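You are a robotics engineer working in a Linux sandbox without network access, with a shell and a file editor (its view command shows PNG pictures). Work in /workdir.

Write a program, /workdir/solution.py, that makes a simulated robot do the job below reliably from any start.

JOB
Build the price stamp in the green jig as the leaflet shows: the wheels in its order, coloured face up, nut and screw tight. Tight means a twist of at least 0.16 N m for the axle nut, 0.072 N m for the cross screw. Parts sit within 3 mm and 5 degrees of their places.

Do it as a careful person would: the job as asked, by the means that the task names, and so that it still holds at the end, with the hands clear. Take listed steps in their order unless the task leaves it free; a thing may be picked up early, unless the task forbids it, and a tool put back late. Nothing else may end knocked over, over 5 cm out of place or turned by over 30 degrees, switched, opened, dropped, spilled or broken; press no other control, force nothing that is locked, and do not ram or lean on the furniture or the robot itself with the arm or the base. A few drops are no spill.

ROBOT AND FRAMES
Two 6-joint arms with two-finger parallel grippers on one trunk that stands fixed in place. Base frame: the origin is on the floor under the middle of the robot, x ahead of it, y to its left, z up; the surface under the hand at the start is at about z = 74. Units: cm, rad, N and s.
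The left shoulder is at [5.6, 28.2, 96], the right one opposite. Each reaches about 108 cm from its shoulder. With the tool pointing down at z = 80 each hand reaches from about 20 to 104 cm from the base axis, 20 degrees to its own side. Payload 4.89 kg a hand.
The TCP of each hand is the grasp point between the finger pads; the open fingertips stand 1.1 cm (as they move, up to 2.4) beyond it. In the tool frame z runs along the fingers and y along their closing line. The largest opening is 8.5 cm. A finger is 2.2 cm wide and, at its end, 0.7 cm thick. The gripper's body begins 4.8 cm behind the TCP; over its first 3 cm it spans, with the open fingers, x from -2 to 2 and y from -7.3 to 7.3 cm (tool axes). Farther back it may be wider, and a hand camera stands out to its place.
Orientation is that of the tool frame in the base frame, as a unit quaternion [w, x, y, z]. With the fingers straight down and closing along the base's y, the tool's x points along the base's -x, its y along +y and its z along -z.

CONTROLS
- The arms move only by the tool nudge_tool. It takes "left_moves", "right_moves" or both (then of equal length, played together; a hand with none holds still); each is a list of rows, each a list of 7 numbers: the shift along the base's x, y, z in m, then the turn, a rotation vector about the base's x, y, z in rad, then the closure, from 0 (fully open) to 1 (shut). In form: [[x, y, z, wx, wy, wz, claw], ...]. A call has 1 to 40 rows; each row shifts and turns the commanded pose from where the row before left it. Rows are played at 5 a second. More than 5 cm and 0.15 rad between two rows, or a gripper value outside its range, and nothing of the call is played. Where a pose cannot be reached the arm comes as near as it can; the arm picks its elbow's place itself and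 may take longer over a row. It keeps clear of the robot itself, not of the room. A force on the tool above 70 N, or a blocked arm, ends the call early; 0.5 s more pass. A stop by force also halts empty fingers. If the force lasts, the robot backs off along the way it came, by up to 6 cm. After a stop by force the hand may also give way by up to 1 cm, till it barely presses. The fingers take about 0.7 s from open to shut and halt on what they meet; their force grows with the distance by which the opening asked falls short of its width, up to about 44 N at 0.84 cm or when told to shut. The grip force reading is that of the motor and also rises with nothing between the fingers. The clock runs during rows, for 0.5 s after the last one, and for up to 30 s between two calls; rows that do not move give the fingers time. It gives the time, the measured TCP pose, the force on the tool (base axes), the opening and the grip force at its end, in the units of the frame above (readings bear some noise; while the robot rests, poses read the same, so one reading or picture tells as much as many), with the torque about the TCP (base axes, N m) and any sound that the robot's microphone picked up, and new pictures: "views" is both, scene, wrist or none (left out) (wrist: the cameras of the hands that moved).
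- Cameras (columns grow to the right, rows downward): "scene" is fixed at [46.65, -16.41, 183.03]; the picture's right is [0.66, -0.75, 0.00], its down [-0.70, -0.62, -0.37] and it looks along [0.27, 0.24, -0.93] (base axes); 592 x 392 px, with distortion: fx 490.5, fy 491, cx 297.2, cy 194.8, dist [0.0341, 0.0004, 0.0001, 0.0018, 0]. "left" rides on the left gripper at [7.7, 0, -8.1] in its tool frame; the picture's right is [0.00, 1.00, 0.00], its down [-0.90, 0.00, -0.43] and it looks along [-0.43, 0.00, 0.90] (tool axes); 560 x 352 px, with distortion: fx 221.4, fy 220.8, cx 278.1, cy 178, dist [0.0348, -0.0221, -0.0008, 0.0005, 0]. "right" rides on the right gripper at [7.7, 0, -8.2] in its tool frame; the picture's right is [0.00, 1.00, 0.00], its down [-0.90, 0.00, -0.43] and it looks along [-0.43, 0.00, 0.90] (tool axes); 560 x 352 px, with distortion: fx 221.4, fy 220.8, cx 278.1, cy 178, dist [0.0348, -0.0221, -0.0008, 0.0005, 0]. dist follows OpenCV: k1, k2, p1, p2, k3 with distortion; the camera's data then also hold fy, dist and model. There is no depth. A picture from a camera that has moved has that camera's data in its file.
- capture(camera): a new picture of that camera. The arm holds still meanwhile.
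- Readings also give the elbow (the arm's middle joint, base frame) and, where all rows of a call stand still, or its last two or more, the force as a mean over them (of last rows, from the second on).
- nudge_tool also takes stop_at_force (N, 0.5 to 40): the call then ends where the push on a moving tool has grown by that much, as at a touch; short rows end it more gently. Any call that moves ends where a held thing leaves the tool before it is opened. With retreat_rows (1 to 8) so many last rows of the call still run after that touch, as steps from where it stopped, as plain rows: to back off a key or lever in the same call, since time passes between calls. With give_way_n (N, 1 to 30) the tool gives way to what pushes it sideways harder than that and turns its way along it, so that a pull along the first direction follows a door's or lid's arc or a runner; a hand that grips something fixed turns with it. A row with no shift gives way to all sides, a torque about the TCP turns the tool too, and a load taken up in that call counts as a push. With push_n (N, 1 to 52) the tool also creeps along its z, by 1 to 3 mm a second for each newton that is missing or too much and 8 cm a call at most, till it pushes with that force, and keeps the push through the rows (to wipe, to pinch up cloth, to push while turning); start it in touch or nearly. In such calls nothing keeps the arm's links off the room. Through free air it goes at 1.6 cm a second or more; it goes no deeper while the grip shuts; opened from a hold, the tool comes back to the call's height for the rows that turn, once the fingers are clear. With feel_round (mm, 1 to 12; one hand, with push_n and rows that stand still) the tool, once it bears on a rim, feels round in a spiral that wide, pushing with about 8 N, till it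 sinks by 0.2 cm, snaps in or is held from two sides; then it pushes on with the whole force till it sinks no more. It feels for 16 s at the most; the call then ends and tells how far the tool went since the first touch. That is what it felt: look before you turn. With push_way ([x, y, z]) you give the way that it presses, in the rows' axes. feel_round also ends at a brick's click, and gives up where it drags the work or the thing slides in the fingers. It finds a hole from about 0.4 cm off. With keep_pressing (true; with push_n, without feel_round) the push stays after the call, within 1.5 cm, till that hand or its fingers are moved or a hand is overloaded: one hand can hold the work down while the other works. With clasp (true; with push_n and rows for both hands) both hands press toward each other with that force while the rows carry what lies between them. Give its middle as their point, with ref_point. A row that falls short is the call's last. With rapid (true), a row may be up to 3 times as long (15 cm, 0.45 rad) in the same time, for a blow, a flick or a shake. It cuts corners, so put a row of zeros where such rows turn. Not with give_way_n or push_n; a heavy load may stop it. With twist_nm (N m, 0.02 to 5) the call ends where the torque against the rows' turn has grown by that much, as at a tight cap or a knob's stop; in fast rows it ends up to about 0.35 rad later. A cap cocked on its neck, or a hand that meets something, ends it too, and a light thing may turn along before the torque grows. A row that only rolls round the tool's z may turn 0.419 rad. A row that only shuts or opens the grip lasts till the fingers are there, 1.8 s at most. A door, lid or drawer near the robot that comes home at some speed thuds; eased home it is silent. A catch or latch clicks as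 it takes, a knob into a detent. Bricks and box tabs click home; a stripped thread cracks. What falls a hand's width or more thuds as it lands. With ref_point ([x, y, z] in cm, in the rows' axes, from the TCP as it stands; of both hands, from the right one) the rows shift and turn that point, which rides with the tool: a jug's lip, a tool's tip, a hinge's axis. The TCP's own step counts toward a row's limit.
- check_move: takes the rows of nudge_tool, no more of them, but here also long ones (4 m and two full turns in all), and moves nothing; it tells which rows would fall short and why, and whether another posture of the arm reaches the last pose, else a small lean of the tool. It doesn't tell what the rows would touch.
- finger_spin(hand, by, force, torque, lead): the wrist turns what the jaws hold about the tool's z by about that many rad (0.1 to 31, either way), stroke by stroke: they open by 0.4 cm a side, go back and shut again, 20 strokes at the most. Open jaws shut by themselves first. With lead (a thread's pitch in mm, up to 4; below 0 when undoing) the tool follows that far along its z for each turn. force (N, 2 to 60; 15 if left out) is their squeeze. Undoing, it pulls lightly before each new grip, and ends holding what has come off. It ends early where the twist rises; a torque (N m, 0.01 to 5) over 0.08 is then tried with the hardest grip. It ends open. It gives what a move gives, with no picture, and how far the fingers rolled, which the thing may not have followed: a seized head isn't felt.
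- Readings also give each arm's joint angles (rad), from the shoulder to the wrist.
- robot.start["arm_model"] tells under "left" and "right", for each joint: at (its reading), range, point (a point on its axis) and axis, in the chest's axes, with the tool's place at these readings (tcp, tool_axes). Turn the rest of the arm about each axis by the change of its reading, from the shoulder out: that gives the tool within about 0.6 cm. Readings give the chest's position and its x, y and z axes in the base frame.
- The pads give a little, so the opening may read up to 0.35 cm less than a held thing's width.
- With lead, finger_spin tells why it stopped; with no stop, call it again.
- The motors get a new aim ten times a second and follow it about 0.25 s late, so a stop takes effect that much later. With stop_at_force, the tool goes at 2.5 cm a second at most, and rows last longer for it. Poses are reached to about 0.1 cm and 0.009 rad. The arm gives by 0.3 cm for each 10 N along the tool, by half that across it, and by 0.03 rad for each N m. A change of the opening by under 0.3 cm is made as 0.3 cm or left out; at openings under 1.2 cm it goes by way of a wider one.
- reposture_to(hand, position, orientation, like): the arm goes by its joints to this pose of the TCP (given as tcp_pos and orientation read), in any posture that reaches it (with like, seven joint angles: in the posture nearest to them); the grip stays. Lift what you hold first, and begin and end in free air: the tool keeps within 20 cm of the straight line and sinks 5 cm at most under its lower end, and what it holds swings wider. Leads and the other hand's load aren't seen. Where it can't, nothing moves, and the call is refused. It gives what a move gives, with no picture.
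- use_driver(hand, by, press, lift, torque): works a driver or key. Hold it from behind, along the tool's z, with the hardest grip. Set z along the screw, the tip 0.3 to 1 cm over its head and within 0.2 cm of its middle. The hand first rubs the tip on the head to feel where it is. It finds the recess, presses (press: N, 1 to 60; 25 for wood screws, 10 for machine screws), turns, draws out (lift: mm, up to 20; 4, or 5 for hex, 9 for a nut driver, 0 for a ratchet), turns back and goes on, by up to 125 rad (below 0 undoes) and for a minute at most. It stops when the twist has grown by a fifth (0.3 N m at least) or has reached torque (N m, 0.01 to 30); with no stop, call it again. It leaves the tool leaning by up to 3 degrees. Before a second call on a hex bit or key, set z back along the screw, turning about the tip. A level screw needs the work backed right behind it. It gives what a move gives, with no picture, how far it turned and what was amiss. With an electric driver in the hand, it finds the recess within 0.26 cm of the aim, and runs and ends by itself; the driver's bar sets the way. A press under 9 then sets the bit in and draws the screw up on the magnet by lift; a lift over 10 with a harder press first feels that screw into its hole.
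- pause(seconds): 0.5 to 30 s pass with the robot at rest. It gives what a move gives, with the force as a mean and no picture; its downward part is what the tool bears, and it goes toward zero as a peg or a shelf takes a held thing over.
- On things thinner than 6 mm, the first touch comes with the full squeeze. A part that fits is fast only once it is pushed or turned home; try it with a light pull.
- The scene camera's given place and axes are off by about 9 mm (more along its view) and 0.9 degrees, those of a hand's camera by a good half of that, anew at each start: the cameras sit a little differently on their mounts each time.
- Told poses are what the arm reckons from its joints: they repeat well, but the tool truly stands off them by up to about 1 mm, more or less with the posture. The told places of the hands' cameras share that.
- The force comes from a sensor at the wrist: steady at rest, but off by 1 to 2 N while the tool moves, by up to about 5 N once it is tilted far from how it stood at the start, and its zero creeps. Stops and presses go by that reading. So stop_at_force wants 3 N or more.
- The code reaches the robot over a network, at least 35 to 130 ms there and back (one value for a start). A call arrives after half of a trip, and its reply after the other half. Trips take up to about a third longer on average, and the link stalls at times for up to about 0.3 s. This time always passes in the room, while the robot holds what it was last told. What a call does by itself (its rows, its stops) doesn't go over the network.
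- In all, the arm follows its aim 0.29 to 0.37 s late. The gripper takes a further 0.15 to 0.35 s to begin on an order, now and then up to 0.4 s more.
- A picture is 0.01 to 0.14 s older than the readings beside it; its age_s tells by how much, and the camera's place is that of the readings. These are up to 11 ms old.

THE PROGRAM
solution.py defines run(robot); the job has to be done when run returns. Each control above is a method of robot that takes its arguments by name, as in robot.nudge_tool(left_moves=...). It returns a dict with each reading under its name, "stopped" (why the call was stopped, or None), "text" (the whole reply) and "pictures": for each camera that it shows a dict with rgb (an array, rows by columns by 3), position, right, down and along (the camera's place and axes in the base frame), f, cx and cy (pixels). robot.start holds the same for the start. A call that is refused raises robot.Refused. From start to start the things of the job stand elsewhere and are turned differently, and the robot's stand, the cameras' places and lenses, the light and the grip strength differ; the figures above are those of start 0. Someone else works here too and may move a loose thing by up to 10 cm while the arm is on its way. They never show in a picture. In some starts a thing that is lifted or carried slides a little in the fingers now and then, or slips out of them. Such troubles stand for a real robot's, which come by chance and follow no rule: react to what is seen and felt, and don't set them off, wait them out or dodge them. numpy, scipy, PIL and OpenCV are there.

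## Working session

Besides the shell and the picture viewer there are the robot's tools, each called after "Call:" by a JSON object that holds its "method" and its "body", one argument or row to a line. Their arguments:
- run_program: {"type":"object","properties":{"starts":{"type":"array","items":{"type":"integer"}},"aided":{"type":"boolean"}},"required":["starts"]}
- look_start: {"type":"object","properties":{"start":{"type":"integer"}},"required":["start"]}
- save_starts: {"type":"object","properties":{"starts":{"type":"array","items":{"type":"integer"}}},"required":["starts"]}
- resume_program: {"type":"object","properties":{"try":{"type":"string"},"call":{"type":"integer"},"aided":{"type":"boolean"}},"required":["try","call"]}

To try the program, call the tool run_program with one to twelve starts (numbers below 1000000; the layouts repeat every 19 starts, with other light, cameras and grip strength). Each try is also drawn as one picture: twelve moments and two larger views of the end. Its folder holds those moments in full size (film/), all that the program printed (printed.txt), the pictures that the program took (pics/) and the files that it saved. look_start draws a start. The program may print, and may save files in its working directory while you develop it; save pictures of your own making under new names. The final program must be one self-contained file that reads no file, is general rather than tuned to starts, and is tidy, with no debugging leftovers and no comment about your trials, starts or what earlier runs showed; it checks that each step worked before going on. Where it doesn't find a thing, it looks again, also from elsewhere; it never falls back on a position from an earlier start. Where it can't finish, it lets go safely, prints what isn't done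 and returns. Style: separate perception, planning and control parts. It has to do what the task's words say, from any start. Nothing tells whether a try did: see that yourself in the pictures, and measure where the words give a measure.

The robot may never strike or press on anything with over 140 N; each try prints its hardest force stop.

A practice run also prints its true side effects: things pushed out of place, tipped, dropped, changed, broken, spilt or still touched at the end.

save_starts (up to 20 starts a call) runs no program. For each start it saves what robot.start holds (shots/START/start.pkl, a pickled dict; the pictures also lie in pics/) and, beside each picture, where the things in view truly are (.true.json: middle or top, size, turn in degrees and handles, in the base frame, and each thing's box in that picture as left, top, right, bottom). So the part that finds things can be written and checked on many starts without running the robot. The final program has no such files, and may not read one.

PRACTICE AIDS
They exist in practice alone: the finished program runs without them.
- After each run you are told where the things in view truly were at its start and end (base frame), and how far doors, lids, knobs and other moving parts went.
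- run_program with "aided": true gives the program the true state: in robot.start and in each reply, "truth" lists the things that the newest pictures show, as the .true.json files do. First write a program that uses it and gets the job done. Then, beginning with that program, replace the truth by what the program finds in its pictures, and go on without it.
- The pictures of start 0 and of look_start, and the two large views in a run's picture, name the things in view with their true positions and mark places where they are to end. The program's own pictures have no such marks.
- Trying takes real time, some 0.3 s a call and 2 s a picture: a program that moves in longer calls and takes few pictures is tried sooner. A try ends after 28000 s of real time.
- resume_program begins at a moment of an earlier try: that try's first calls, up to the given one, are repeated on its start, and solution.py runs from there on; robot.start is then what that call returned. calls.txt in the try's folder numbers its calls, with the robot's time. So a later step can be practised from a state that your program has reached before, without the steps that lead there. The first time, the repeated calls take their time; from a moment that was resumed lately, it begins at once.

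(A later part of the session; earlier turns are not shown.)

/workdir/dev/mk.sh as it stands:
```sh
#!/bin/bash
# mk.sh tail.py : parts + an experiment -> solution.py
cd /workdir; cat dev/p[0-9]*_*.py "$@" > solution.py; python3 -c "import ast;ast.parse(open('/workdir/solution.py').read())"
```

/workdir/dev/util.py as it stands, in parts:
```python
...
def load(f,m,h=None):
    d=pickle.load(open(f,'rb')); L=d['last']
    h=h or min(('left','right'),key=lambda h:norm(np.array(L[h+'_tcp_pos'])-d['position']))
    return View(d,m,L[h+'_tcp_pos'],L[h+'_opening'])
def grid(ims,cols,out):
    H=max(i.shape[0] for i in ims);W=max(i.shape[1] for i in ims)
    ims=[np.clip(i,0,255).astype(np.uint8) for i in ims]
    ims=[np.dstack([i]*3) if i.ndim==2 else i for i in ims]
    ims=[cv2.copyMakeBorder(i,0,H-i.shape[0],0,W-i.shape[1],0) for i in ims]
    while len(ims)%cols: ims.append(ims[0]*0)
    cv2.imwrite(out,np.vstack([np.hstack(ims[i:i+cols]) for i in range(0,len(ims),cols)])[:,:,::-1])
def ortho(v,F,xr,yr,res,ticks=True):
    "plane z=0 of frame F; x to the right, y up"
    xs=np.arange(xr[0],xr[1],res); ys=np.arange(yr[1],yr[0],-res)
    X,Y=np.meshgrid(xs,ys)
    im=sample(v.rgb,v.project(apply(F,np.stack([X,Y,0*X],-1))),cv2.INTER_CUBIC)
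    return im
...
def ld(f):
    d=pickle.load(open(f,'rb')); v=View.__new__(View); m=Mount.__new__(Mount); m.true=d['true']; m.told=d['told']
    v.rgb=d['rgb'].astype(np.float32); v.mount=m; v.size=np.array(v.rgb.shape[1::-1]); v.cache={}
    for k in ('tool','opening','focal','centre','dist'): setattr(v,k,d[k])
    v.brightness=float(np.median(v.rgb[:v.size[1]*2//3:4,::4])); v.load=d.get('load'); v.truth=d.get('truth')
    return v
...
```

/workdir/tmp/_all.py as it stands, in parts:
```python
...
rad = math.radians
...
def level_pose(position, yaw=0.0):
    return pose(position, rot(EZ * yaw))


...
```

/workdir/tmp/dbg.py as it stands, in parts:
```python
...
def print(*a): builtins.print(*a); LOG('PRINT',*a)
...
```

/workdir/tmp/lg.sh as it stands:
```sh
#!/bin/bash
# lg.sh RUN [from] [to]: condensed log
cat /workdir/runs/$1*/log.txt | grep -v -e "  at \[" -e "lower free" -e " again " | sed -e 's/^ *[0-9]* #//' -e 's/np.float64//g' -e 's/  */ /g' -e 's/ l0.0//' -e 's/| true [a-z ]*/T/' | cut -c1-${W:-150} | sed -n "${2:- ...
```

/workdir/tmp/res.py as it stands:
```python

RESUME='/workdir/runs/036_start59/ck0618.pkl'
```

View /workdir/tmp/a.png

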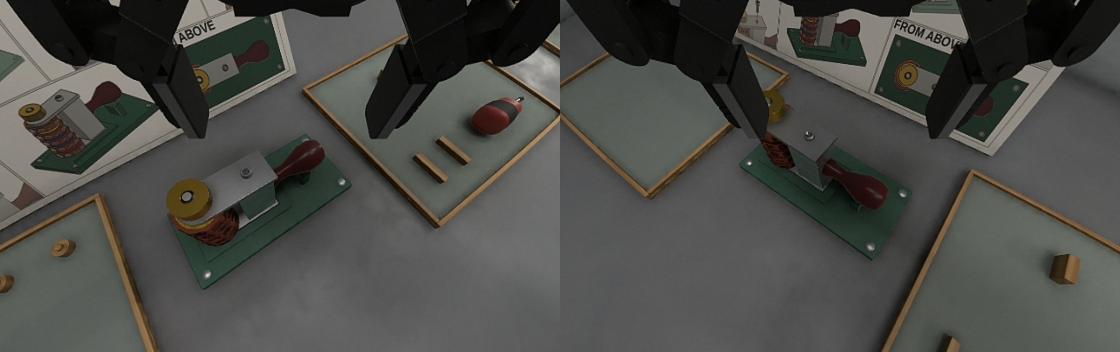

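```bash
cd /workdir; W=170 tmp/lg.sh 041_start79 | sed -n '/STEP cover/,$p'; cat runs/041_start81/printed.txt | tail -3
```

```text
597 STEP cover plate 
597 leads cover plate Plate 12 [([63.0, -17.0], 0.94), ([63.0, -17.0], 0.57), ([76.0, -58.0], 0.42), ([62.0, -55.0], 0.38)] 29s
602 seen cover plate 1 [ 63.55 -14.31 75.3 ] y-92.4 z [-0. -0. 1.] s0.84 [600, 602] T[63.5, -16.6, 75.5] y-92.0 l0
602 grasp right [ 63.46 -16.61 77.68] h88 t0 w 3.0 direct leeway 0.62 741 0.2s
610 shut right 3.0 gf 27.4
613 held 613 [ 0.03 0.03 -0. ] [ 0.02 -0.37 -0.39] s0.85
613 stamp [0.01 0. 0. ] s0.92
613 goal [69.83 6.27 83.75] h90 t0 seat [69.82 8.52 81.57] y-90.1
618 lower touch [69.83 6.23 83.8 ] over last -0.11 op 3.0
626 check [69.77 8.54 81.48] y-89.6 l2.0 off [-0.02 -0.03 -0.09] s0.77 [624, 626] T[69.8, 6.2, 81.8] y-90.0 l2
626 STEP axle nut 
626 leads axle nut Disc 12 [([66.0, -42.0], 0.86)] 10s
630 seen axle nut 1 [ 65.89 -41.77 74. ] y18.2 z [0. 0. 1.] s0.91 [628, 630] T[65.9, -41.8, 74.7] y-29.0 l0
630 grasp right [ 65.89 -41.77 76.66] h-12 t0 w 2.78 direct leeway 0.54 545 0.8s
641 shut right 2.74 gf 26.2
644 held 644 [-0.01 0.02 0. ] [ 0.19 -0.05 0. ] s0.93
644 stamp [-0.03 0.06 0. ] s0.71
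644 goal [69.75 8.54 85.5 ] h-0 t1 seat [69.78 8.58 82.79] y29.8
649 lower touch [69.76 8.53 85.47] over last -0.03 op 2.74
654 spin 16.005 7 [69.78, 8.58, 85.18] [0.4, 0.4, 0.3] [-0.07, 0.06, 0.02] op 4.1
655 spin 16.005 7 [69.75, 8.65, 84.94] [0.3, 0.3, 0.2] [-0.06, 0.05, 0.01] op 4.1
656 STOP finger_spin the twist at the wrist rose to the torque asked for
656 spin 5.585 5 [69.78, 8.67, 84.86] [0.7, 0.7, 0.1] [-0.11, 0.1, 0.03] op 4.14
657 STOP finger_spin the twist at the wrist rose to the torque asked for
657 spin 0.017 2 [69.81, 8.67, 84.85] [0.1, 0.6, -0.1] [-0.1, 0.02, 0.02] op 4.14
665 check [69.76 8.55 81.92] y30.5 l1.2 off [-0.03 0.01 -0.07] s0.86 [663, 665] T[69.8, 8.5, 82.7] y-17.0 l0
665 STEP cross screw 
690 survey (93, (0, 0)) [667, 669, 671, 673, 675, 677, 680, 682, 684, 686, 688, 690]
690 leads cross screw Screw 12 [([67.0, -28.0], 0.78), ([63.0, -32.0], 0.13), ([65.0, -25.0], 0.09), ([62.0, -28.0], 0.04)] 21s
697 seen cross screw 1 [ 66.97 -27.76 74.5 ] y15.0 z [ 0. -0. 1.] s0.70 [694, 697] T[67.1, -27.8, 74.8] y-111.0 l80
697 grasp right [ 67.64 -27.58 76.92] h15 t0 w 0.87 STAGE leeway 1.19 475 0.1s
707 lower touch [ 67.61 -27.57 76.91] over last -0.01 op 1.86
708 shut right 0.87 gf 26.3
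709 lay at [52.48 5.04 76.42] h120 t0 0.7s
712 lower touch [52.59 5.06 76.43] over last 0.01 op 0.87
722 seen cross screw 1 [52.81 4.36 74. ] y121.0 z [-0. 0. 1.] s0.57 [719, 722] T[52.9, 4.5, 74.3] y-5.0 l80
722 grasp right [53.26 3.61 76.41] h-59 t0 w 0.4 direct leeway 6.24 0 0.1s
732 lower touch [53.14 3.57 76.42] over last 0.01 op 1.48
733 shut right 0.42 gf 22.6
736 held 736 [0.08 0.01 0. ] [ 0. 0. -0.] s0.66
742 shut left 0.87 gf 26.4
750 held 750 [-0.01 0.06 -0. ] [-0. -0. 0.] s0.71
750 stamp [-0.07 0.04 0. ] s0.85
750 goal [69.82 4.24 84.78] h2 t1 seat [69.85 4.28 81.13] y92.2
755 lower touch [69.84 4.14 84.64] over last -0.14 op 0.87
759 spin 16.005 7 [69.76, 4.14, 84.41] [-0.3, 0.3, -0.1] [-0.03, -0.06, 0.0] op 1.48
760 spin 16.005 9 [69.83, 4.08, 84.44] [-0.4, 0.0, -0.6] [0.01, -0.06, 0.02] op 1.56
761 STOP finger_spin the twist at the wrist rose to the torque asked for
761 spin 5.847 5 [69.84, 4.1, 84.42] [0.3, -0.2, -0.9] [0.04, 0.03, 0.01] op 1.48
763 STEP screwdriver 
763 leads screwdriver Screwdriver 12 [([63.0, -28.0], 0.73), ([63.0, -23.0], 0.13), ([70.0, 11.0], 0.11), ([70.0, 3.0], 0.0)] 11s
770 seen screwdriver 1 [ 62.99 -28.06 74.5 ] y86.2 l0.1 z [0. 0. 1.] s0.78 [768, 770] T[63.0, -28.1, 76.1] y-92.0 l0
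770 grasp right [ 62.97 -28.41 77.3 ] h-94 t0 w 2.95 direct leeway 1.08 345 0.0s
778 shut right 2.93 gf 26.0
781 held 781 [0.04 0.01 0. ] [ 0.49 -0.12 -0.34] s0.63
787 shut left 3.12 gf 26.6
794 held 794 [ 0.09 -0. 0. ] [ 0.37 0.44 -2. ] s0.81
794 stamp [-0.04 -0.08 0. ] s0.79
794 goal [69.84 4.11 91.5 ] h1 t0 seat [69.84 4.16 82.91] y93.9
799 STOP use_driver the twist has grown
799 driver [69.86, 4.06, 90.83] [0.2, 0.5, 0.6] [0.01, 0.03, 0.02] op 3.12 turned: 0.052 / stopped: the twist has grown
802 held 802 [ 0.03 -0.02 0. ] [ 0.29 0.32 -1.9 ] s0.81
809 shut right 2.85 gf 27.2
814 held 814 [-0.05 0.01 0.01] [ 0.48 -1.21 -0.46] s0.76
818 lower touch [ 62.91 -28.51 77.49] over last 0.10 op 2.85
826 check [69.76 4.22 75.28] y-93.9 l0.4 off [ 0.06 -0.1 -0.07] s0.74 [824, 826] T[69.6, 1.0, 78.5] y-94.0 l0
826 cover [69.74 8.55 81.63] y-88.6 l1.3 s0.61 T[69.8, 6.2, 81.8] y-89.0 l0
837 shut left 2.81 gf 26.9
845 check [69.85 4.14 75.31] y-93.4 l0.3 off [ 0.14 -0.02 -0.04] s0.88 [843, 845] T[69.6, 1.0, 78.5] y-93.0 l0
845 cover [69.74 8.54 81.67] y-88.3 l0.8 s0.73 T[69.9, 6.2, 81.8] y-88.0 l0
855 shut left 2.81 gf 27.3
863 check [69.86 4.13 75.28] y-91.5 l0.6 off [ 0.15 -0. -0.08] s0.86 [861, 863] T[69.8, 1.0, 78.5] y-92.0 l1
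863 cover [69.78 8.48 81.54] y-86.2 l0.6 s0.78 T[69.9, 6.2, 81.8] y-86.0 l1
863 PRINT The stamp is built.
screwdriver: the fingers did not shut on the part as planned; trying again
screwdriver: the fingers did not shut on the part as planned; trying again
Stopped: the screwdriver could not be fitted. Not done: screwdriver, squaring the handle.
```

```bash
cd /workdir; W=170 tmp/lg.sh 041_start71 | sed -n '/STEP cover/,/STEP axle nut/p'; for r in runs/041_start*; do echo $r; grep -E " (cover|check) " $r/log.txt | tail -2 | cut -c1-170; done
```

```text
509 STEP cover plate 
509 leads cover plate Plate 12 [([62.0, -22.0], 0.69), ([63.0, -23.0], 0.56), ([86.0, -55.0], 0.51), ([78.0, -25.0], 0.5)] 31s
514 seen cover plate 1 [ 62.73 -20.12 75.3 ] y-100.5 z [ 0. -0. 1.] s0.79 [512, 514] T[62.3, -22.4, 75.5] y-101.0 l0
514 grasp right [ 62.31 -22.38 77.68] h80 t0 w 3.0 direct leeway -0.18 887 0.5s
522 shut right 2.99 gf 35.5
525 held 525 [0.19 0.01 0.01] [-0.1 1.29 -0.27] s0.75
525 stamp [-0.03 0.01 0. ] s1.00
525 goal [79.78 1.34 83.83] h89 t2 seat [79.78 3.52 81.57] y-90.1
530 lower touch [79.8 1.39 86. ] over last 2.17 op 2.99
532 STOP nudge_tool stopped in row 2 (right hand): the held thing left the tool; the commanded pose is now the measured one
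540 check [79.53 3.78 81.33] y-85.6 l11.1 off [-0.28 -0.28 -0.25] s0.56 [538, 540] T[79.8, 3.5, 81.0] y-7.0 l0
544 check [79.56 3.71 81.48] y-90.1 l3.5 off [-0.2 -0.25 -0.09] s0.55 [542, 544] T[79.8, 3.5, 81.0] y-7.0 l0
544 PRINT cover plate: it is not in its seat; trying again
548 leads cover plate Plate 2 [([68.0, -1.0], 0.89), ([68.0, -1.0], 0.64), ([70.0, 14.0], 0.58), ([72.0, 11.0], 0.57)] 5s
552 seen cover plate 1 [67.36 -3.38 74. ] y67.0 z [0. 0. 1.] s0.92 [550, 552] T[68.3, -1.3, 74.2] y67.0 l180
552 grasp right [68.26 -1.26 76.38] h67 t0 w 3.0 direct leeway 1.30 715 0.1s
563 shut right 2.99 gf 35.7
566 held 566 [ 0.01 0.07 -0. ] [ 0.2 -0.08 0.64] s0.88
566 stamp [ 0.01 0.04 -0. ] s0.94
566 goal [79.77 1.23 83.95] h-90 t0 seat [79.82 3.54 81.57] y-90.1
571 lower touch [79.77 1.17 83.97] over last 0.02 op 2.99
579 check [79.7 3.46 81.61] y-89.8 l0.6 off [ 0.04 -0.12 0.04] s0.77 [577, 579] T[79.8, 1.1, 81.8] y-90.0 l180
579 STEP axle nut 
runs/041_start70
  2037 #851   check [64.84  4.22 75.24] y-89.2 l0.6 off [ 0.08  0.06 -0.11] s0.80 [849, 851] | true handle block [64.9, 1.1, 78.5] y-89.0 l0
  2037 #851   cover [64.73  8.55 81.52] y-89.4 l1.2 s0.75 | true cover plate [64.8, 6.2, 81.8] y-90.0 l0
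runs/041_start71
  2206 #794   check [79.77 -0.81 75.35] y-91.4 l0.9 off [ 0.12 -0.06 -0.  ] s0.85 [792, 794] | true handle block [79.8, -3.9, 78.5] y-91.0 l1
  2206 #794   cover [79.71  3.54 81.58] y-87.8 l0.4 s0.80 | true cover plate [79.9, 1.3, 81.8] y-88.0 l179
runs/041_start72
  2139 #816   check [74.85  4.07 75.35] y-91.9 l0.2 off [0.17 0.01 0.01] s0.78 [814, 816] | true handle block [74.8, 1.1, 78.5] y-92.0 l1
  2139 #816   cover [74.77  8.33 81.58] y-88.8 l0.7 s0.50 | true cover plate [74.8, 6.2, 81.8] y-89.0 l1
runs/041_start73
  2088 #832   check [74.88  4.26 75.36] y-90.8 l0.7 off [-0.09  0.02  0.01] s0.89 [830, 832] | true handle block [74.8, 1.1, 78.5] y-91.0 l1
  2088 #832   cover [74.81  8.54 81.61] y-87.5 l0.6 s0.85 | true cover plate [74.9, 6.2, 81.8] y-88.0 l1
runs/041_start74
  1955 #741   check [69.83 -0.76 75.35] y-92.4 l0.7 off [-0.01  0.03 -0.01] s0.81 [739, 741] | true handle block [69.7, -4.0, 78.5] y-92.0 l1
  1955 #741   cover [69.78  3.54 81.57] y-87.6 l0.9 s0.79 | true cover plate [69.9, 1.2, 81.8] y-88.0 l1
runs/041_start75
  1931 #716   check [74.88  4.28 75.37] y-90.1 l0.3 off [0.02 0.05 0.01] s0.87 [714, 716] | true handle block [74.8, 1.1, 78.5] y-90.0 l0
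  1931 #716   cover [74.77  8.55 81.53] y-89.8 l0.5 s0.83 | true cover plate [74.8, 6.2, 81.8] y-90.0 l0
runs/041_start76
  1947 #705   check [79.79  4.15 75.41] y-89.6 l0.1 off [0.04 0.02 0.06] s0.86 [703, 705] | true handle block [79.8, 1.1, 78.5] y-90.0 l0
  1947 #705   cover [79.76  8.41 81.62] y-90.6 l1.0 s0.92 | true cover plate [79.8, 6.2, 81.8] y-91.0 l0
runs/041_start77
  2186 #835   check [74.76  9.32 75.36] y-91.8 l0.3 off [0.05 0.07 0.01] s0.86 [833, 835] | true handle block [74.7, 6.1, 78.5] y-92.0 l0
  2186 #835   cover [74.73 13.55 81.59] y-88.8 l0.3 s0.72 | true cover plate [74.8, 11.2, 81.8] y-89.0 l0
runs/041_start78
  2057 #792   check [69.84  9.26 75.3 ] y-91.0 l0.8 off [ 0.09  0.03 -0.06] s0.75 [790, 792] | true handle block [69.7, 6.1, 78.5] y-91.0 l0
  2057 #792   cover [69.81 13.53 81.57] y-90.1 l1.6 s0.59 | true cover plate [69.8, 11.2, 81.8] y-90.0 l0
runs/041_start79
  2039 #863   check [69.86  4.13 75.28] y-91.5 l0.6 off [ 0.15 -0.   -0.08] s0.86 [861, 863] | true handle block [69.8, 1.0, 78.5] y-92.0 l1
  2039 #863   cover [69.78  8.48 81.54] y-86.2 l0.6 s0.78 | true cover plate [69.9, 6.2, 81.8] y-86.0 l1
runs/041_start80
  2043 #786   check [74.81  4.3  75.28] y-89.8 l0.4 off [-0.   -0.04 -0.07] s0.66 [784, 786] | true handle block [74.9, 1.1, 78.5] y-90.0 l0
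  2043 #786   cover [74.8   8.54 81.5 ] y-90.4 l1.2 s0.54 | true cover plate [74.8, 6.2, 81.8] y-90.0 l0
runs/041_start81
  1249 #566   check [69.75  8.5  81.55] y-89.7 l0.2 off [-0.02 -0.1  -0.03] s0.78 [564, 566] | true cover plate [69.7, 6.3, 81.8] y-90.0 l0
  1650 #674   check [69.75  8.42 81.95] y-1.5 l1.0 off [-0.03 -0.04 -0.05] s0.92 [672, 674] | true axle nut [69.8, 8.5, 82.7] y70.0 l0
```

```bash
cd /workdir; export OMP_NUM_THREADS=1 OPENBLAS_NUM_THREADS=1; cat > tmp/t81.py <<'E'
import pickle,glob,re,os
for d in sorted(glob.glob('/workdir/runs/041_*')+glob.glob('/workdir/runs/03[5-9]_*')):
    if not os.path.exists(d+'/log.txt'): continue
    L=open(d+'/log.txt').read().split('\n')
    out=[]
    for l in L:
        m=re.search(r'#(\d+) +cover \[',l)
        if m:
            n=int(m.group(1)); y={}
            for k in (n-2,n):
                f=d+'/w%04d.pkl'%k
                if os.path.exists(f):
                    for t in pickle.load(open(f,'rb')).get('truth') or []:
                        y[t['name']]=t['yaw']
            out.append(tuple(None if y.get(k) is None else int(y[k]+90) for k in ('axle plate','handle block','cover plate')))
        m=re.search(r'driver \[.*turned: ([\d.]+)',l)
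        if m: out.append('d'+m.group(1))
    if out: print(os.path.basename(d),out)
E
python tmp/t81.py
```

```text
035_start47 ['d1.309', (0, -4, 1), (0, -3, 2), (0, -2, 3)]
036_start58 ['d0.035', (-1, -4, 0), (-1, -4, -1), (-1, -2, 2)]
036_start60 ['d0.052', (0, -4, 0), (0, -2, 3)]
036_start61 ['d0.035', (0, -4, -2), (0, -1, 1)]
036_start62 ['d0.035', (0, -3, 1), (0, -1, 4), (0, -3, 2)]
036_start63 ['d13.858', 'd12.811', 'd5.952', (-1, 0, -2)]
036_start64 ['d0.035', (0, -4, 0), (0, -2, 2)]
036_start65 ['d0.052', (0, -4, 1), (0, -3, 2)]
036_start66 ['d0.052', (0, -4, 0), (0, -2, 3)]
036_start67 ['d0.052', (0, -3, 0), (0, -1, 2)]
036_start68 ['d0.052', (0, -4, 0), (0, -2, 2)]
041_start70 ['d15.848', 'd11.222', (0, -1, -2), (0, 1, 0)]
041_start71 ['d0.035', (0, -4, 0), (0, -1, 2)]
041_start72 ['d0.035', (-1, -4, -2), (0, -2, 1)]
041_start73 ['d0.035', (0, -4, -1), (0, -1, 2)]
041_start74 ['d0.052', (0, -4, 1), (0, -2, 2)]
041_start75 ['d13.91', 'd2.321', (0, -2, -2), (0, 0, 0)]
041_start76 ['d15.603', 'd12.113', (0, 0, -1)]
041_start77 ['d0.052', (0, -4, 0), (0, -2, 1)]
041_start78 ['d9.826', 'd3.351', (0, -1, 0)]
041_start79 ['d0.052', (0, -4, 1), (0, -3, 2), (0, -2, 4)]
041_start80 ['d14.608', 'd0.576', (0, -2, -2), (0, 0, 0)]
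```

```bash
cd /workdir; export OMP_NUM_THREADS=1 OPENBLAS_NUM_THREADS=1; cat > tmp/t82.py <<'E'
import pickle,glob,re,os
for d in sorted(glob.glob('/workdir/runs/041_*')+glob.glob('/workdir/runs/03[5-9]_*')):
    if not os.path.exists(d+'/log.txt'): continue
    L=open(d+'/log.txt').read().split('\n')
    out=[];on=False
    for l in L:
        if 'STEP cross screw' in l: on=True
        if not on: continue
        m=re.search(r'#(\d+) +(cover|stamp) \[',l)
        if m:
            n=int(m.group(1)); y={}
            for k in ((n-2,n) if m.group(2)=='cover' else (n,)):
                f=d+'/w%04d.pkl'%k
                if os.path.exists(f):
                    for t in pickle.load(open(f,'rb')).get('truth') or []:
                        y[t['name']]=t['yaw']
                        if t['name']=='cross screw': y['z']=t['centre'][2]
            out.append(m.group(2)[0]+str(tuple(None if y.get(k) is None else int(y[k]+90) for k in ('handle block','cover plate'))).replace(' ','')+str(y.get('z','')))
        m=re.search(r'driver \[.*turned: ([\d.]+)',l)
        if m: out.append('d'+m.group(1)[:4])
        m=re.search(r' spin ([\d.]+) (\d+)',l)
        if m: out.append('f'+m.group(1)[:4]+'/'+m.group(2))
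    if out: print(os.path.basename(d),' '.join(out))
E
python tmp/t82.py
```

```text
035_start47 s(1,1)83.4 f15.6/9 f16.0/10 f4.95/4 s(-3,2)81.5 d1.30 c(-4,1)81.5 c(-3,2)81.5 c(-2,3)81.5
036_start58 s(2,2)83.3 f14.6/9 f16.0/7 f6.42/5 s(-2,1)81.5 d0.03 c(-4,0)81.5 c(-4,-1)81.5 c(-2,2)81.5
036_start60 s(1,2)83.4 f16.0/7 f13.9/8 f7.36/5 s(-3,1)81.5 d0.05 c(-4,0)81.5 c(-2,3)81.5
036_start61 s(2,1)83.4 f16.0/7 f14.3/8 f6.49/5 s(-2,0)81.5 d0.03 c(-4,-2)81.5 c(-1,1)81.5
036_start62 s(1,1)83.5 f16.0/9 f13.6/9 f6.30/5 s(-2,2)81.5 d0.03 c(-3,1)81.5 c(-1,4)81.5 c(-3,2)81.5
036_start63 s(1,1)83.2 f4.03/4 s(-1,1)81.9 d13.8 s(0,-1)81.7 d12.8 s(0,-1)81.6 d5.95 c(0,-2)81.5
036_start64 s(1,1)83.3 f12.7/9 f13.9/10 f8.43/5 s(-2,2)81.5 d0.03 c(-4,0)81.5 c(-2,2)81.5
036_start65 s(2,1)83.4 f15.3/7 f13.9/8 f8.15/5 s(-3,1)81.5 d0.05 c(-4,1)81.5 c(-3,2)81.5
036_start66 s(2,2)83.4 f16.0/7 f16.0/9 f5.27/5 s(-3,2)81.5 d0.05 c(-4,0)81.5 c(-2,3)81.5
036_start67 s(1,2)83.4 f11.1/9 f8.69/8 f15.7/9 s(-2,1)81.5 d0.05 c(-3,0)81.5 c(-1,2)81.5
036_start68 s(2,2)83.4 f9.11/9 f12.1/6 f14.3/8 s(-2,1)81.5 d0.05 c(-4,0)81.5 c(-2,2)81.5
037_start59 s(1,-3)83.7 s(0,-5)83.6
041_start70 s(2,2)83.5 f12.4/8 s(-2,1)81.8 d15.8 s(-1,-1)81.6 d11.2 c(-1,-2)81.5 c(1,0)81.5
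041_start71 s(1,0)83.4 f12.0/9 f12.3/9 f11.2/6 s(-2,1)81.5 d0.03 c(-4,0)81.5 c(-1,2)81.5
041_start72 s(1,0)83.5 f16.0/7 f16.0/7 f5.62/5 s(-3,0)81.5 d0.03 c(-4,-2)81.5 c(-2,1)81.5
041_start73 s(2,1)83.5 f11.9/7 f8.90/9 f15.3/7 s(-4,0)81.5 d0.03 c(-4,-1)81.5 c(-1,2)81.5
041_start74 s(2,2)83.3 f15.6/7 f16.0/6 f5.95/4 s(-4,1)81.5 d0.05 c(-4,1)81.5 c(-2,2)81.5
041_start75 s(1,1)83.5 f11.9/9 f7.15/5 s(-2,0)81.7 d13.9 s(-1,-2)81.5 d2.32 c(-2,-2)81.5 c(0,0)81.5
041_start76 s(1,2)83.5 f7.87/9 f1.06/2 s(-3,1)81.8 d15.6 s(-1,-2)81.6 d12.1 c(0,-1)81.5
041_start77 s(2,0)83.4 f16.0/7 f16.0/7 f5.77/5 s(-2,1)81.5 d0.05 c(-4,0)81.5 c(-2,1)81.5
041_start78 s(1,1)83.5 f15.0/7 f6.07/4 s(-3,1)81.7 d9.82 s(-2,-1)81.5 d3.35 c(-1,0)81.5
041_start79 s(1,1)83.5 f16.0/7 f16.0/9 f5.84/5 s(-4,1)81.5 d0.05 c(-4,1)81.5 c(-3,2)81.5 c(-2,4)81.5
041_start80 s(1,1)83.5 f15.5/7 f5.32/7 s(-3,-1)81.7 d14.6 s(-1,-2)81.5 d0.57 c(-2,-2)81.5 c(0,0)81.5
041_start81 s(2,1)83.2 f16.0/7 f16.0/8 f5.65/5
```

```bash
cd /workdir; export OMP_NUM_THREADS=1 OPENBLAS_NUM_THREADS=1; cat > tmp/t83.py <<'E'
exec(open('/workdir/dev/util.py').read())
ims=[]
for n,F in ((512,level_pose((62.73,-20.12,75.3+.38),rad(-100.5))),(514,level_pose((62.73,-20.12,75.3+.38),rad(-100.5))),(550,level_pose((67.36,-3.38,74.38),rad(67))),(552,level_pose((67.36,-3.38,74.38),rad(67)))):
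    v=ld(f'/workdir/runs/041_start71/w{n:04d}.pkl')
    ims.append(ortho(v,F,(-2.5,7),(-2.5,2.5),0.02)*1.4)
grid(ims,2,'/workdir/tmp/a.png')
E
python tmp/t83.py; grep -n "turned\|def \|driver" tmp/dbg.py | head -60
```

```text
7:def LOG(*a): builtins.print('%6.0f #%d'%(_S['t'],_S['n']),*a,file=_log,flush=True)
8:def print(*a): builtins.print(*a); LOG('PRINT',*a)
9:def show(F): return '%s y%.1f l%.1f'%(F[:3,3],np.degrees(yaw_of(F)),np.degrees(lean_of(F)))
10:def showt(T): h,s=split_axes(T[:3,:3]); return '%s h%.0f t%.0f'%(T[:3,3],np.degrees(h),np.degrees(norm(s)))
12:    def __init__(s,robot): s.r=robot; s.start=robot.start; s.Refused=robot.Refused
13:    def __getattr__(s,k):
14:        def f(**kw):
22:            if k=='use_driver':
23:                h=kw['hand']; LOG('   driver',r[h+'_tcp_pos'],r[h+'_wrist_force'],r[h+'_torque'],'op',r[h+'_opening'],' / '.join(l for l in r['text'].split('\n') if not l.startswith(('left_','right_','chest','t:','left joints','right joints'))))
28:def wrapm(owner,name,after=None,before=None):
31:    def new(*a,**k):
40:def near_truth(p):
43:def _look(v,arm):
67:    def persistent_id(s,o): return 'ROBOT' if isinstance(o,Rec) else _named.get(id(o))
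69:    def persistent_load(s,k): return s.robot if k=='ROBOT' else WHEELS[k[1]] if isinstance(k,tuple) else _G[k]
70:def _step(b,step,m):
79:def restore(robot,path):
87:def run(robot):
```

View /workdir/tmp/a.png

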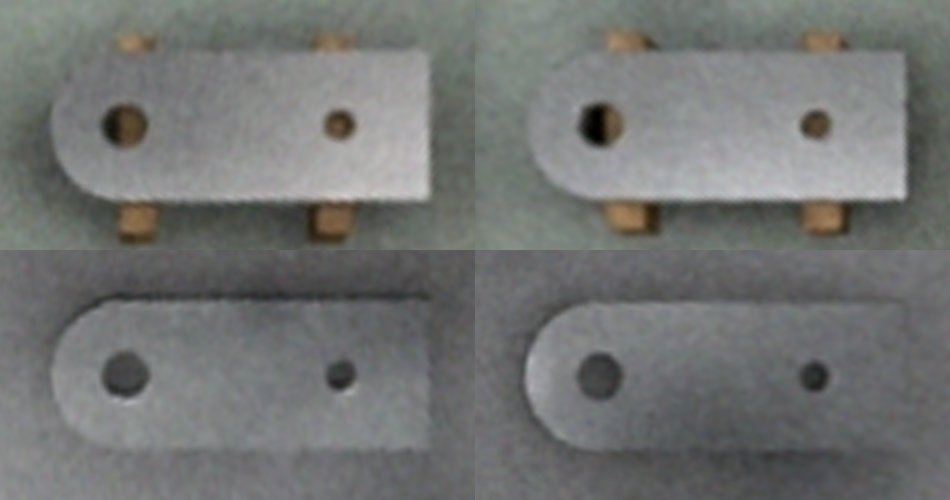

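```bash
cd /workdir; cat tmp/dbg.py; cat tmp/rs.sh; grep -h "driver \[" runs/041_start7[068]/log.txt | cut -c1-260; grep -h -A1 "use_driver" runs/041_start70/calls.txt | cut -c1-300
```

```text
# ---- dev logging (not part of the final program)
import pickle, time, builtins, traceback
np.set_printoptions(precision=2,suppress=True,linewidth=200)
_log=open('log.txt','w'); _S={'t':0,'truth':{},'n':0,'views':[]}
def LOG(*a): builtins.print('%6.0f #%d'%(_S['t'],_S['n']),*a,file=_log,flush=True)
def print(*a): builtins.print(*a); LOG('PRINT',*a)
def show(F): return '%s y%.1f l%.1f'%(F[:3,3],np.degrees(yaw_of(F)),np.degrees(lean_of(F)))
def showt(T): h,s=split_axes(T[:3,:3]); return '%s h%.0f t%.0f'%(T[:3,3],np.degrees(h),np.degrees(norm(s)))
class Rec:
    def __init__(s,robot): s.r=robot; s.start=robot.start; s.Refused=robot.Refused
    def __getattr__(s,k):
        def f(**kw):
            r=getattr(s.r,k)(**kw); _S['n']+=1; _S['t']=r.get('t',_S['t'])
            st=r.get('stopped')
            if st and 'changed by as much' not in st: LOG('   STOP',k,st[:150])
            for line in r.get('text','').split('\n'):
                if any(w in line.lower() for w in ('sound','heard','thud','click','crack','short')): LOG('   TEXT',line[:200])
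            if k=='finger_spin':
                h=kw['hand']; LOG('   spin',r.get('fingers rolled'),r.get('strokes'),r[h+'_tcp_pos'],r[h+'_wrist_force'],r[h+'_torque'],'op',r[h+'_opening'])
            if k=='use_driver':
                h=kw['hand']; LOG('   driver',r[h+'_tcp_pos'],r[h+'_wrist_force'],r[h+'_torque'],'op',r[h+'_opening'],' / '.join(l for l in r['text'].split('\n') if not l.startswith(('left_','right_','chest','t:','left joints','right joints'))))
            _S.setdefault('tz',[]).append((r.get('left_torque') or [0]*3)[2])
            if r.get('truth'): _S['truth']=r['truth']
            return r
        return f
def wrapm(owner,name,after=None,before=None):
    old=getattr(owner,name) if not isinstance(owner,dict) else owner[name]
    static=not isinstance(owner,dict) and isinstance(owner.__dict__[name],staticmethod)
    def new(*a,**k):
        if before: before(*a,**k)
        t0=time.process_time()
        r=old(*a,**k)
        _S['dt']=time.process_time()-t0
        if after: after(r,*a,**k)
        return r
    if isinstance(owner,dict): owner[name]=new
    else: setattr(owner,name,staticmethod(new) if static else new)
def near_truth(p):
    if not _S['truth']: return ''
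    t=min(_S['truth'],key=lambda t:norm(np.array(t['centre'])-p)); return '| true %s %s y%s l%s'%(t['name'],t['centre'],t['yaw'],t['tilt'])
def _look(v,arm):
    v.hand=arm.hand; v.n=_S['n']
    pickle.dump(dict(rgb=np.clip(v.rgb,0,255).astype(np.uint8),tool=v.tool,opening=v.opening,focal=v.focal,centre=v.centre,dist=v.dist,true=v.mount.true,told=v.mount.told,load=arm.load and arm.load.frame,truth=_S['truth']),open('w%04d.pkl'%v.n,'wb'))
_G=globals()
wrapm(Arm,'look',_look)
wrapm(Arm,'take',None,lambda a,p,s,f:LOG('  at',showt(a.tool)))
wrapm(Arm,'grip',lambda r,a,o:o==0 and LOG('  shut',a.hand,a.opening,'gf',a.reading('gripper_force')))
wrapm(Arm,'lower',lambda r,a,b,w:LOG('    lower','touch' if r else 'free',a.tool[:3,3],'over last %.2f'%(a.tool[2,3]-w[-1]) if w else '','op',a.opening))
wrapm(Scout,'get_bearings',lambda r,s:LOG('jig',show(s.room.jig.frame),'%.2f'%s.room.jig.support,'easel',show(s.room.easels[0].frame),'walls',[round(o,1) for n,o in s.room.walls]))
wrapm(Scout,'read_leaflet',lambda r,s:LOG('order',r))
wrapm(Scout,'survey',lambda r,s,*a:LOG('survey',a,[v.n for v in s.survey_views]))
wrapm(_G,"best_fit",lambda r,ks,vs,*a:LOG(" seen",ks[0].name,len(ks),show(r.frame),"z",r.frame[:3,2],"s%.2f"%r.support,[v.n for v in vs],near_truth(r.middle)))
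wrapm(_G,'fit',lambda r,vs,sh,f,sp,**k:sp[:3]==(.1,.1,.02) and LOG('  again',(r.frame-f)[:3,3],'s%.2f'%r.support) or sp[:3]==(.3,.3,.01) and LOG('  stamp',(r.frame-f)[:3,3],'s%.2f'%r.support))
wrapm(_G,'refit_placed',lambda r,vs,p,rise,b:p.shape is COVER_SHAPE and not rise and LOG('  cover',show(r.frame),'s%.2f'%r.support,near_truth(r.middle)))
wrapm(Scout,'check',lambda r,s,p,*a:LOG('  check',show(r[0].frame),'off',offset_between(p.frame,r[0].frame)[:3],'s%.2f'%r[0].support,[v.n for v in r[1]],near_truth(r[0].middle)))
wrapm(_G,'candidates',lambda r,k,vs,*a:LOG(' leads',k.name,type(k).__name__,len(vs),[(np.round(b.middle[:2]).tolist(),round(float(b.support),2)) for b in r[:4]],'%.0fs'%_S['dt']))
wrapm(_G,'plan_grasp',lambda g,room,arms,step,plate,part,cl,tc:LOG(' grasp',g.arm.hand,showt(g.tool),'w',g.pinch.width,'direct' if g.direct else 'STAGE','leeway %.2f'%Rig(g.arm,g.pinch.opening).leeway(g.tool,np.vstack([room.points(part),cl])),len(cl),'%.1fs'%_S['dt']))
wrapm(_G,'plan_laying',lambda r,*a:LOG(' lay at',showt(r),'%.1fs'%_S['dt']))
wrapm(_G,'refit_held',lambda r,v,l:LOG('  held',v.n,(r.frame-l.frame)[:3,3],np.degrees(rotvec(r.frame[:3,:3]@l.frame[:3,:3].T)),'s%.2f'%r.support))
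wrapm(Builder,'aim',lambda r,b,step,arm:LOG('  goal',showt(r),'seat',show(r@arm.load.frame)))
wrapm(Builder,'nest',lambda r,a,g:LOG('  nest %.2f'%r,a.reading('wrist_force')))
_named={id(v):k for k,v in list(_G.items()) if isinstance(v,(Shape,Kind,Pinch,type)) and not k.startswith('_') and getattr(v,'__module__',None)==Shape.__module__}
_named.update({id(v):('W',k) for k,v in WHEELS.items()})
class _P(pickle.Pickler):
    def persistent_id(s,o): return 'ROBOT' if isinstance(o,Rec) else _named.get(id(o))
class _U(pickle.Unpickler):
    def persistent_load(s,k): return s.robot if k=='ROBOT' else WHEELS[k[1]] if isinstance(k,tuple) else _G[k]
def _step(b,step,m):
    LOG('STEP',step.kind.name,'' if m else 'aside')
    if m:
        vs=b.scout.survey_views; keep=[(v.rgb,v.cache) for v in vs]; replies=[a.reply for a in b.arms]
        for v in vs: v.rgb=np.clip(v.rgb,0,255).astype(np.uint8); v.cache={}
        for a in b.arms: a.reply={k:x for k,x in a.reply.items() if k.startswith(a.hand)}
        with open('ck%04d.pkl'%_S['n'],'wb') as f: _P(f).dump(b)
        for v,(rgb,c) in zip(vs,keep): v.rgb=rgb; v.cache=c
        for a,r in zip(b.arms,replies): a.reply=r
def restore(robot,path):
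    with open(path,'rb') as f: u=_U(f); u.robot=robot; b=u.load()
    for v in b.scout.survey_views: v.rgb=v.rgb.astype(np.float32)
    fresh=assembly_steps(['red','blue','blue','yellow','yellow']); b.steps=fresh[-len(b.steps)-(b.steps[-1].kind is not SCREWDRIVER):]; b.__dict__.setdefault('first_places',{}); b.__dict__.setdefault('unchecked',None); b.__dict__.setdefault('screw_tight',False); b.scout.__dict__.setdefault('falls',{})
    _S['n']=int(path[-8:-4]); return b
wrapm(Builder,'persist',None,_step)
_run=run
wrapm(Builder,'left_to_do',lambda r,b:LOG(traceback.format_exc()))
def run(robot):
    try:
        if 'RESUME' in _G:
            b=restore(Rec(robot),RESUME)
            try: b.assemble(); print('built')
            except (Setback,Impasse) as e: print('Stopped',e)
            b.stand_back()
        else: _run(Rec(robot))
    except Exception: LOG(traceback.format_exc()); raise
#!/bin/bash
# rs.sh RUNFOLDER CALL [tails]: build solution.py that goes on from that checkpoint
cd /workdir; printf "\nRESUME='/workdir/runs/$1/ck%04d.pkl'\n" $2 > tmp/res.py; ls runs/$1/ck$(printf %04d $2).pkl; shift; shift; dev/mk.sh tmp/dbg.py tmp/res.py "$@"
  1781 #771  seen screwdriver 1 [ 57.96 -31.61  74.5 ] y104.4 l0.4 z [-0.    0.01  1.  ] s0.72 [769, 771] | true stubby screwdriver [58.0, -31.7, 76.1] y-75.0 l0
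  1898 #798    driver [64.7, 4.18, 91.31] [-0.5, -0.3, -1.2] [0.04, -0.08, -0.01] op 3.11 turned: 15.848
  1947 #806    driver [64.75, 4.14, 90.66] [-1.2, 0.4, 0.5] [-0.01, -0.11, 0.0] op 3.11 turned: 11.222 / stopped: the twist has grown
  1699 #637  seen screwdriver 1 [ 72.26 -27.52  74.5 ] y88.7 l0.2 z [0. 0. 1.] s0.88 [635, 637] | true stubby screwdriver [72.3, -27.5, 76.1] y-90.0 l0
  1824 #668    driver [79.75, 4.4, 91.25] [-0.5, -0.3, 0.4] [0.04, -0.06, -0.04] op 3.12 turned: 15.603
  1888 #676    driver [79.71, 4.36, 90.65] [-0.8, 0.0, 2.6] [-0.02, -0.02, -0.04] op 3.12 turned: 12.113 / stopped: the twist has grown
  1840 #723  seen screwdriver 1 [ 61.08 -27.96  74.5 ] y100.2 l0.4 z [-0.    0.01  1.  ] s0.75 [721, 723] | true stubby screwdriver [61.1, -28.0, 76.1] y-78.0 l0
  1958 #755    driver [69.68, 9.47, 91.23] [-0.1, -0.7, -0.2] [0.11, -0.01, 0.0] op 3.13 turned: 9.826
  2000 #763    driver [69.74, 9.54, 90.68] [0.8, -0.9, 2.4] [0.17, 0.15, 0.0] op 3.13 turned: 3.351 / stopped: the twist has grown
798 1898.1 s use_driver
799 1899.4 s nudge_tool
--
806 1947.0 s use_driver
807 1948.3 s nudge_tool
```

```bash
cd /workdir; for r in runs/03[4-9]_* runs/04*; do [ -f $r/log.txt ] || continue; echo -n "$(basename $r): "; sed -n '/STEP axle nut/,/STEP cross/p' $r/log.txt | grep -E " spin |STOP finger" | sed -e 's/.*STOP finger_spin the twist.*/S/' -e 's/.*STOP finger_spin \(.*\)/[\1]/' -e 's/.* spin \([0-9.]*\) .*/\1/' | tr '\n' ' '; echo; done | awk 'NF>1'
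```

```text
036_start58: 16.005 16.005 S 5.515 S 0.017 
036_start59: 16.005 16.005 S 5.428 S 0.017 
036_start60: 16.005 16.005 S 5.568 S 0.017 
036_start61: 16.005 16.005 S 5.55 S 0.0 
036_start62: 16.005 16.005 S 5.585 S 0.0 
036_start63: 16.005 16.005 S 5.498 S 0.017 
036_start64: 16.005 16.005 S 5.515 S 0.0 
036_start65: 16.005 16.005 S 5.585 S 0.017 
036_start66: 16.005 16.005 S 5.568 S 0.017 
036_start67: 16.005 16.005 S 5.411 S 0.017 
036_start68: 16.005 16.005 S 5.428 S 0.017 
041_start70: 16.005 16.005 S 5.585 S 0.017 
041_start71: 16.005 16.005 S 5.253 S 0.017 
041_start72: 16.005 16.005 S 5.533 S 0.017 
041_start73: 16.005 16.005 S 5.55 S 0.0 
041_start74: 16.005 16.005 S 5.55 S 0.017 
041_start75: 16.005 16.005 S 5.55 S 0.017 
041_start76: 16.005 16.005 S 5.742 S 0.017 
041_start77: 16.005 16.005 S 5.515 S 0.017 
041_start78: 16.005 16.005 S 5.428 S 0.017 
041_start79: 16.005 16.005 S 5.585 S 0.017 
041_start80: 16.005 16.005 S 5.637 S 0.017 
041_start81: 16.005 16.005 S 5.585 S 0.017 
```

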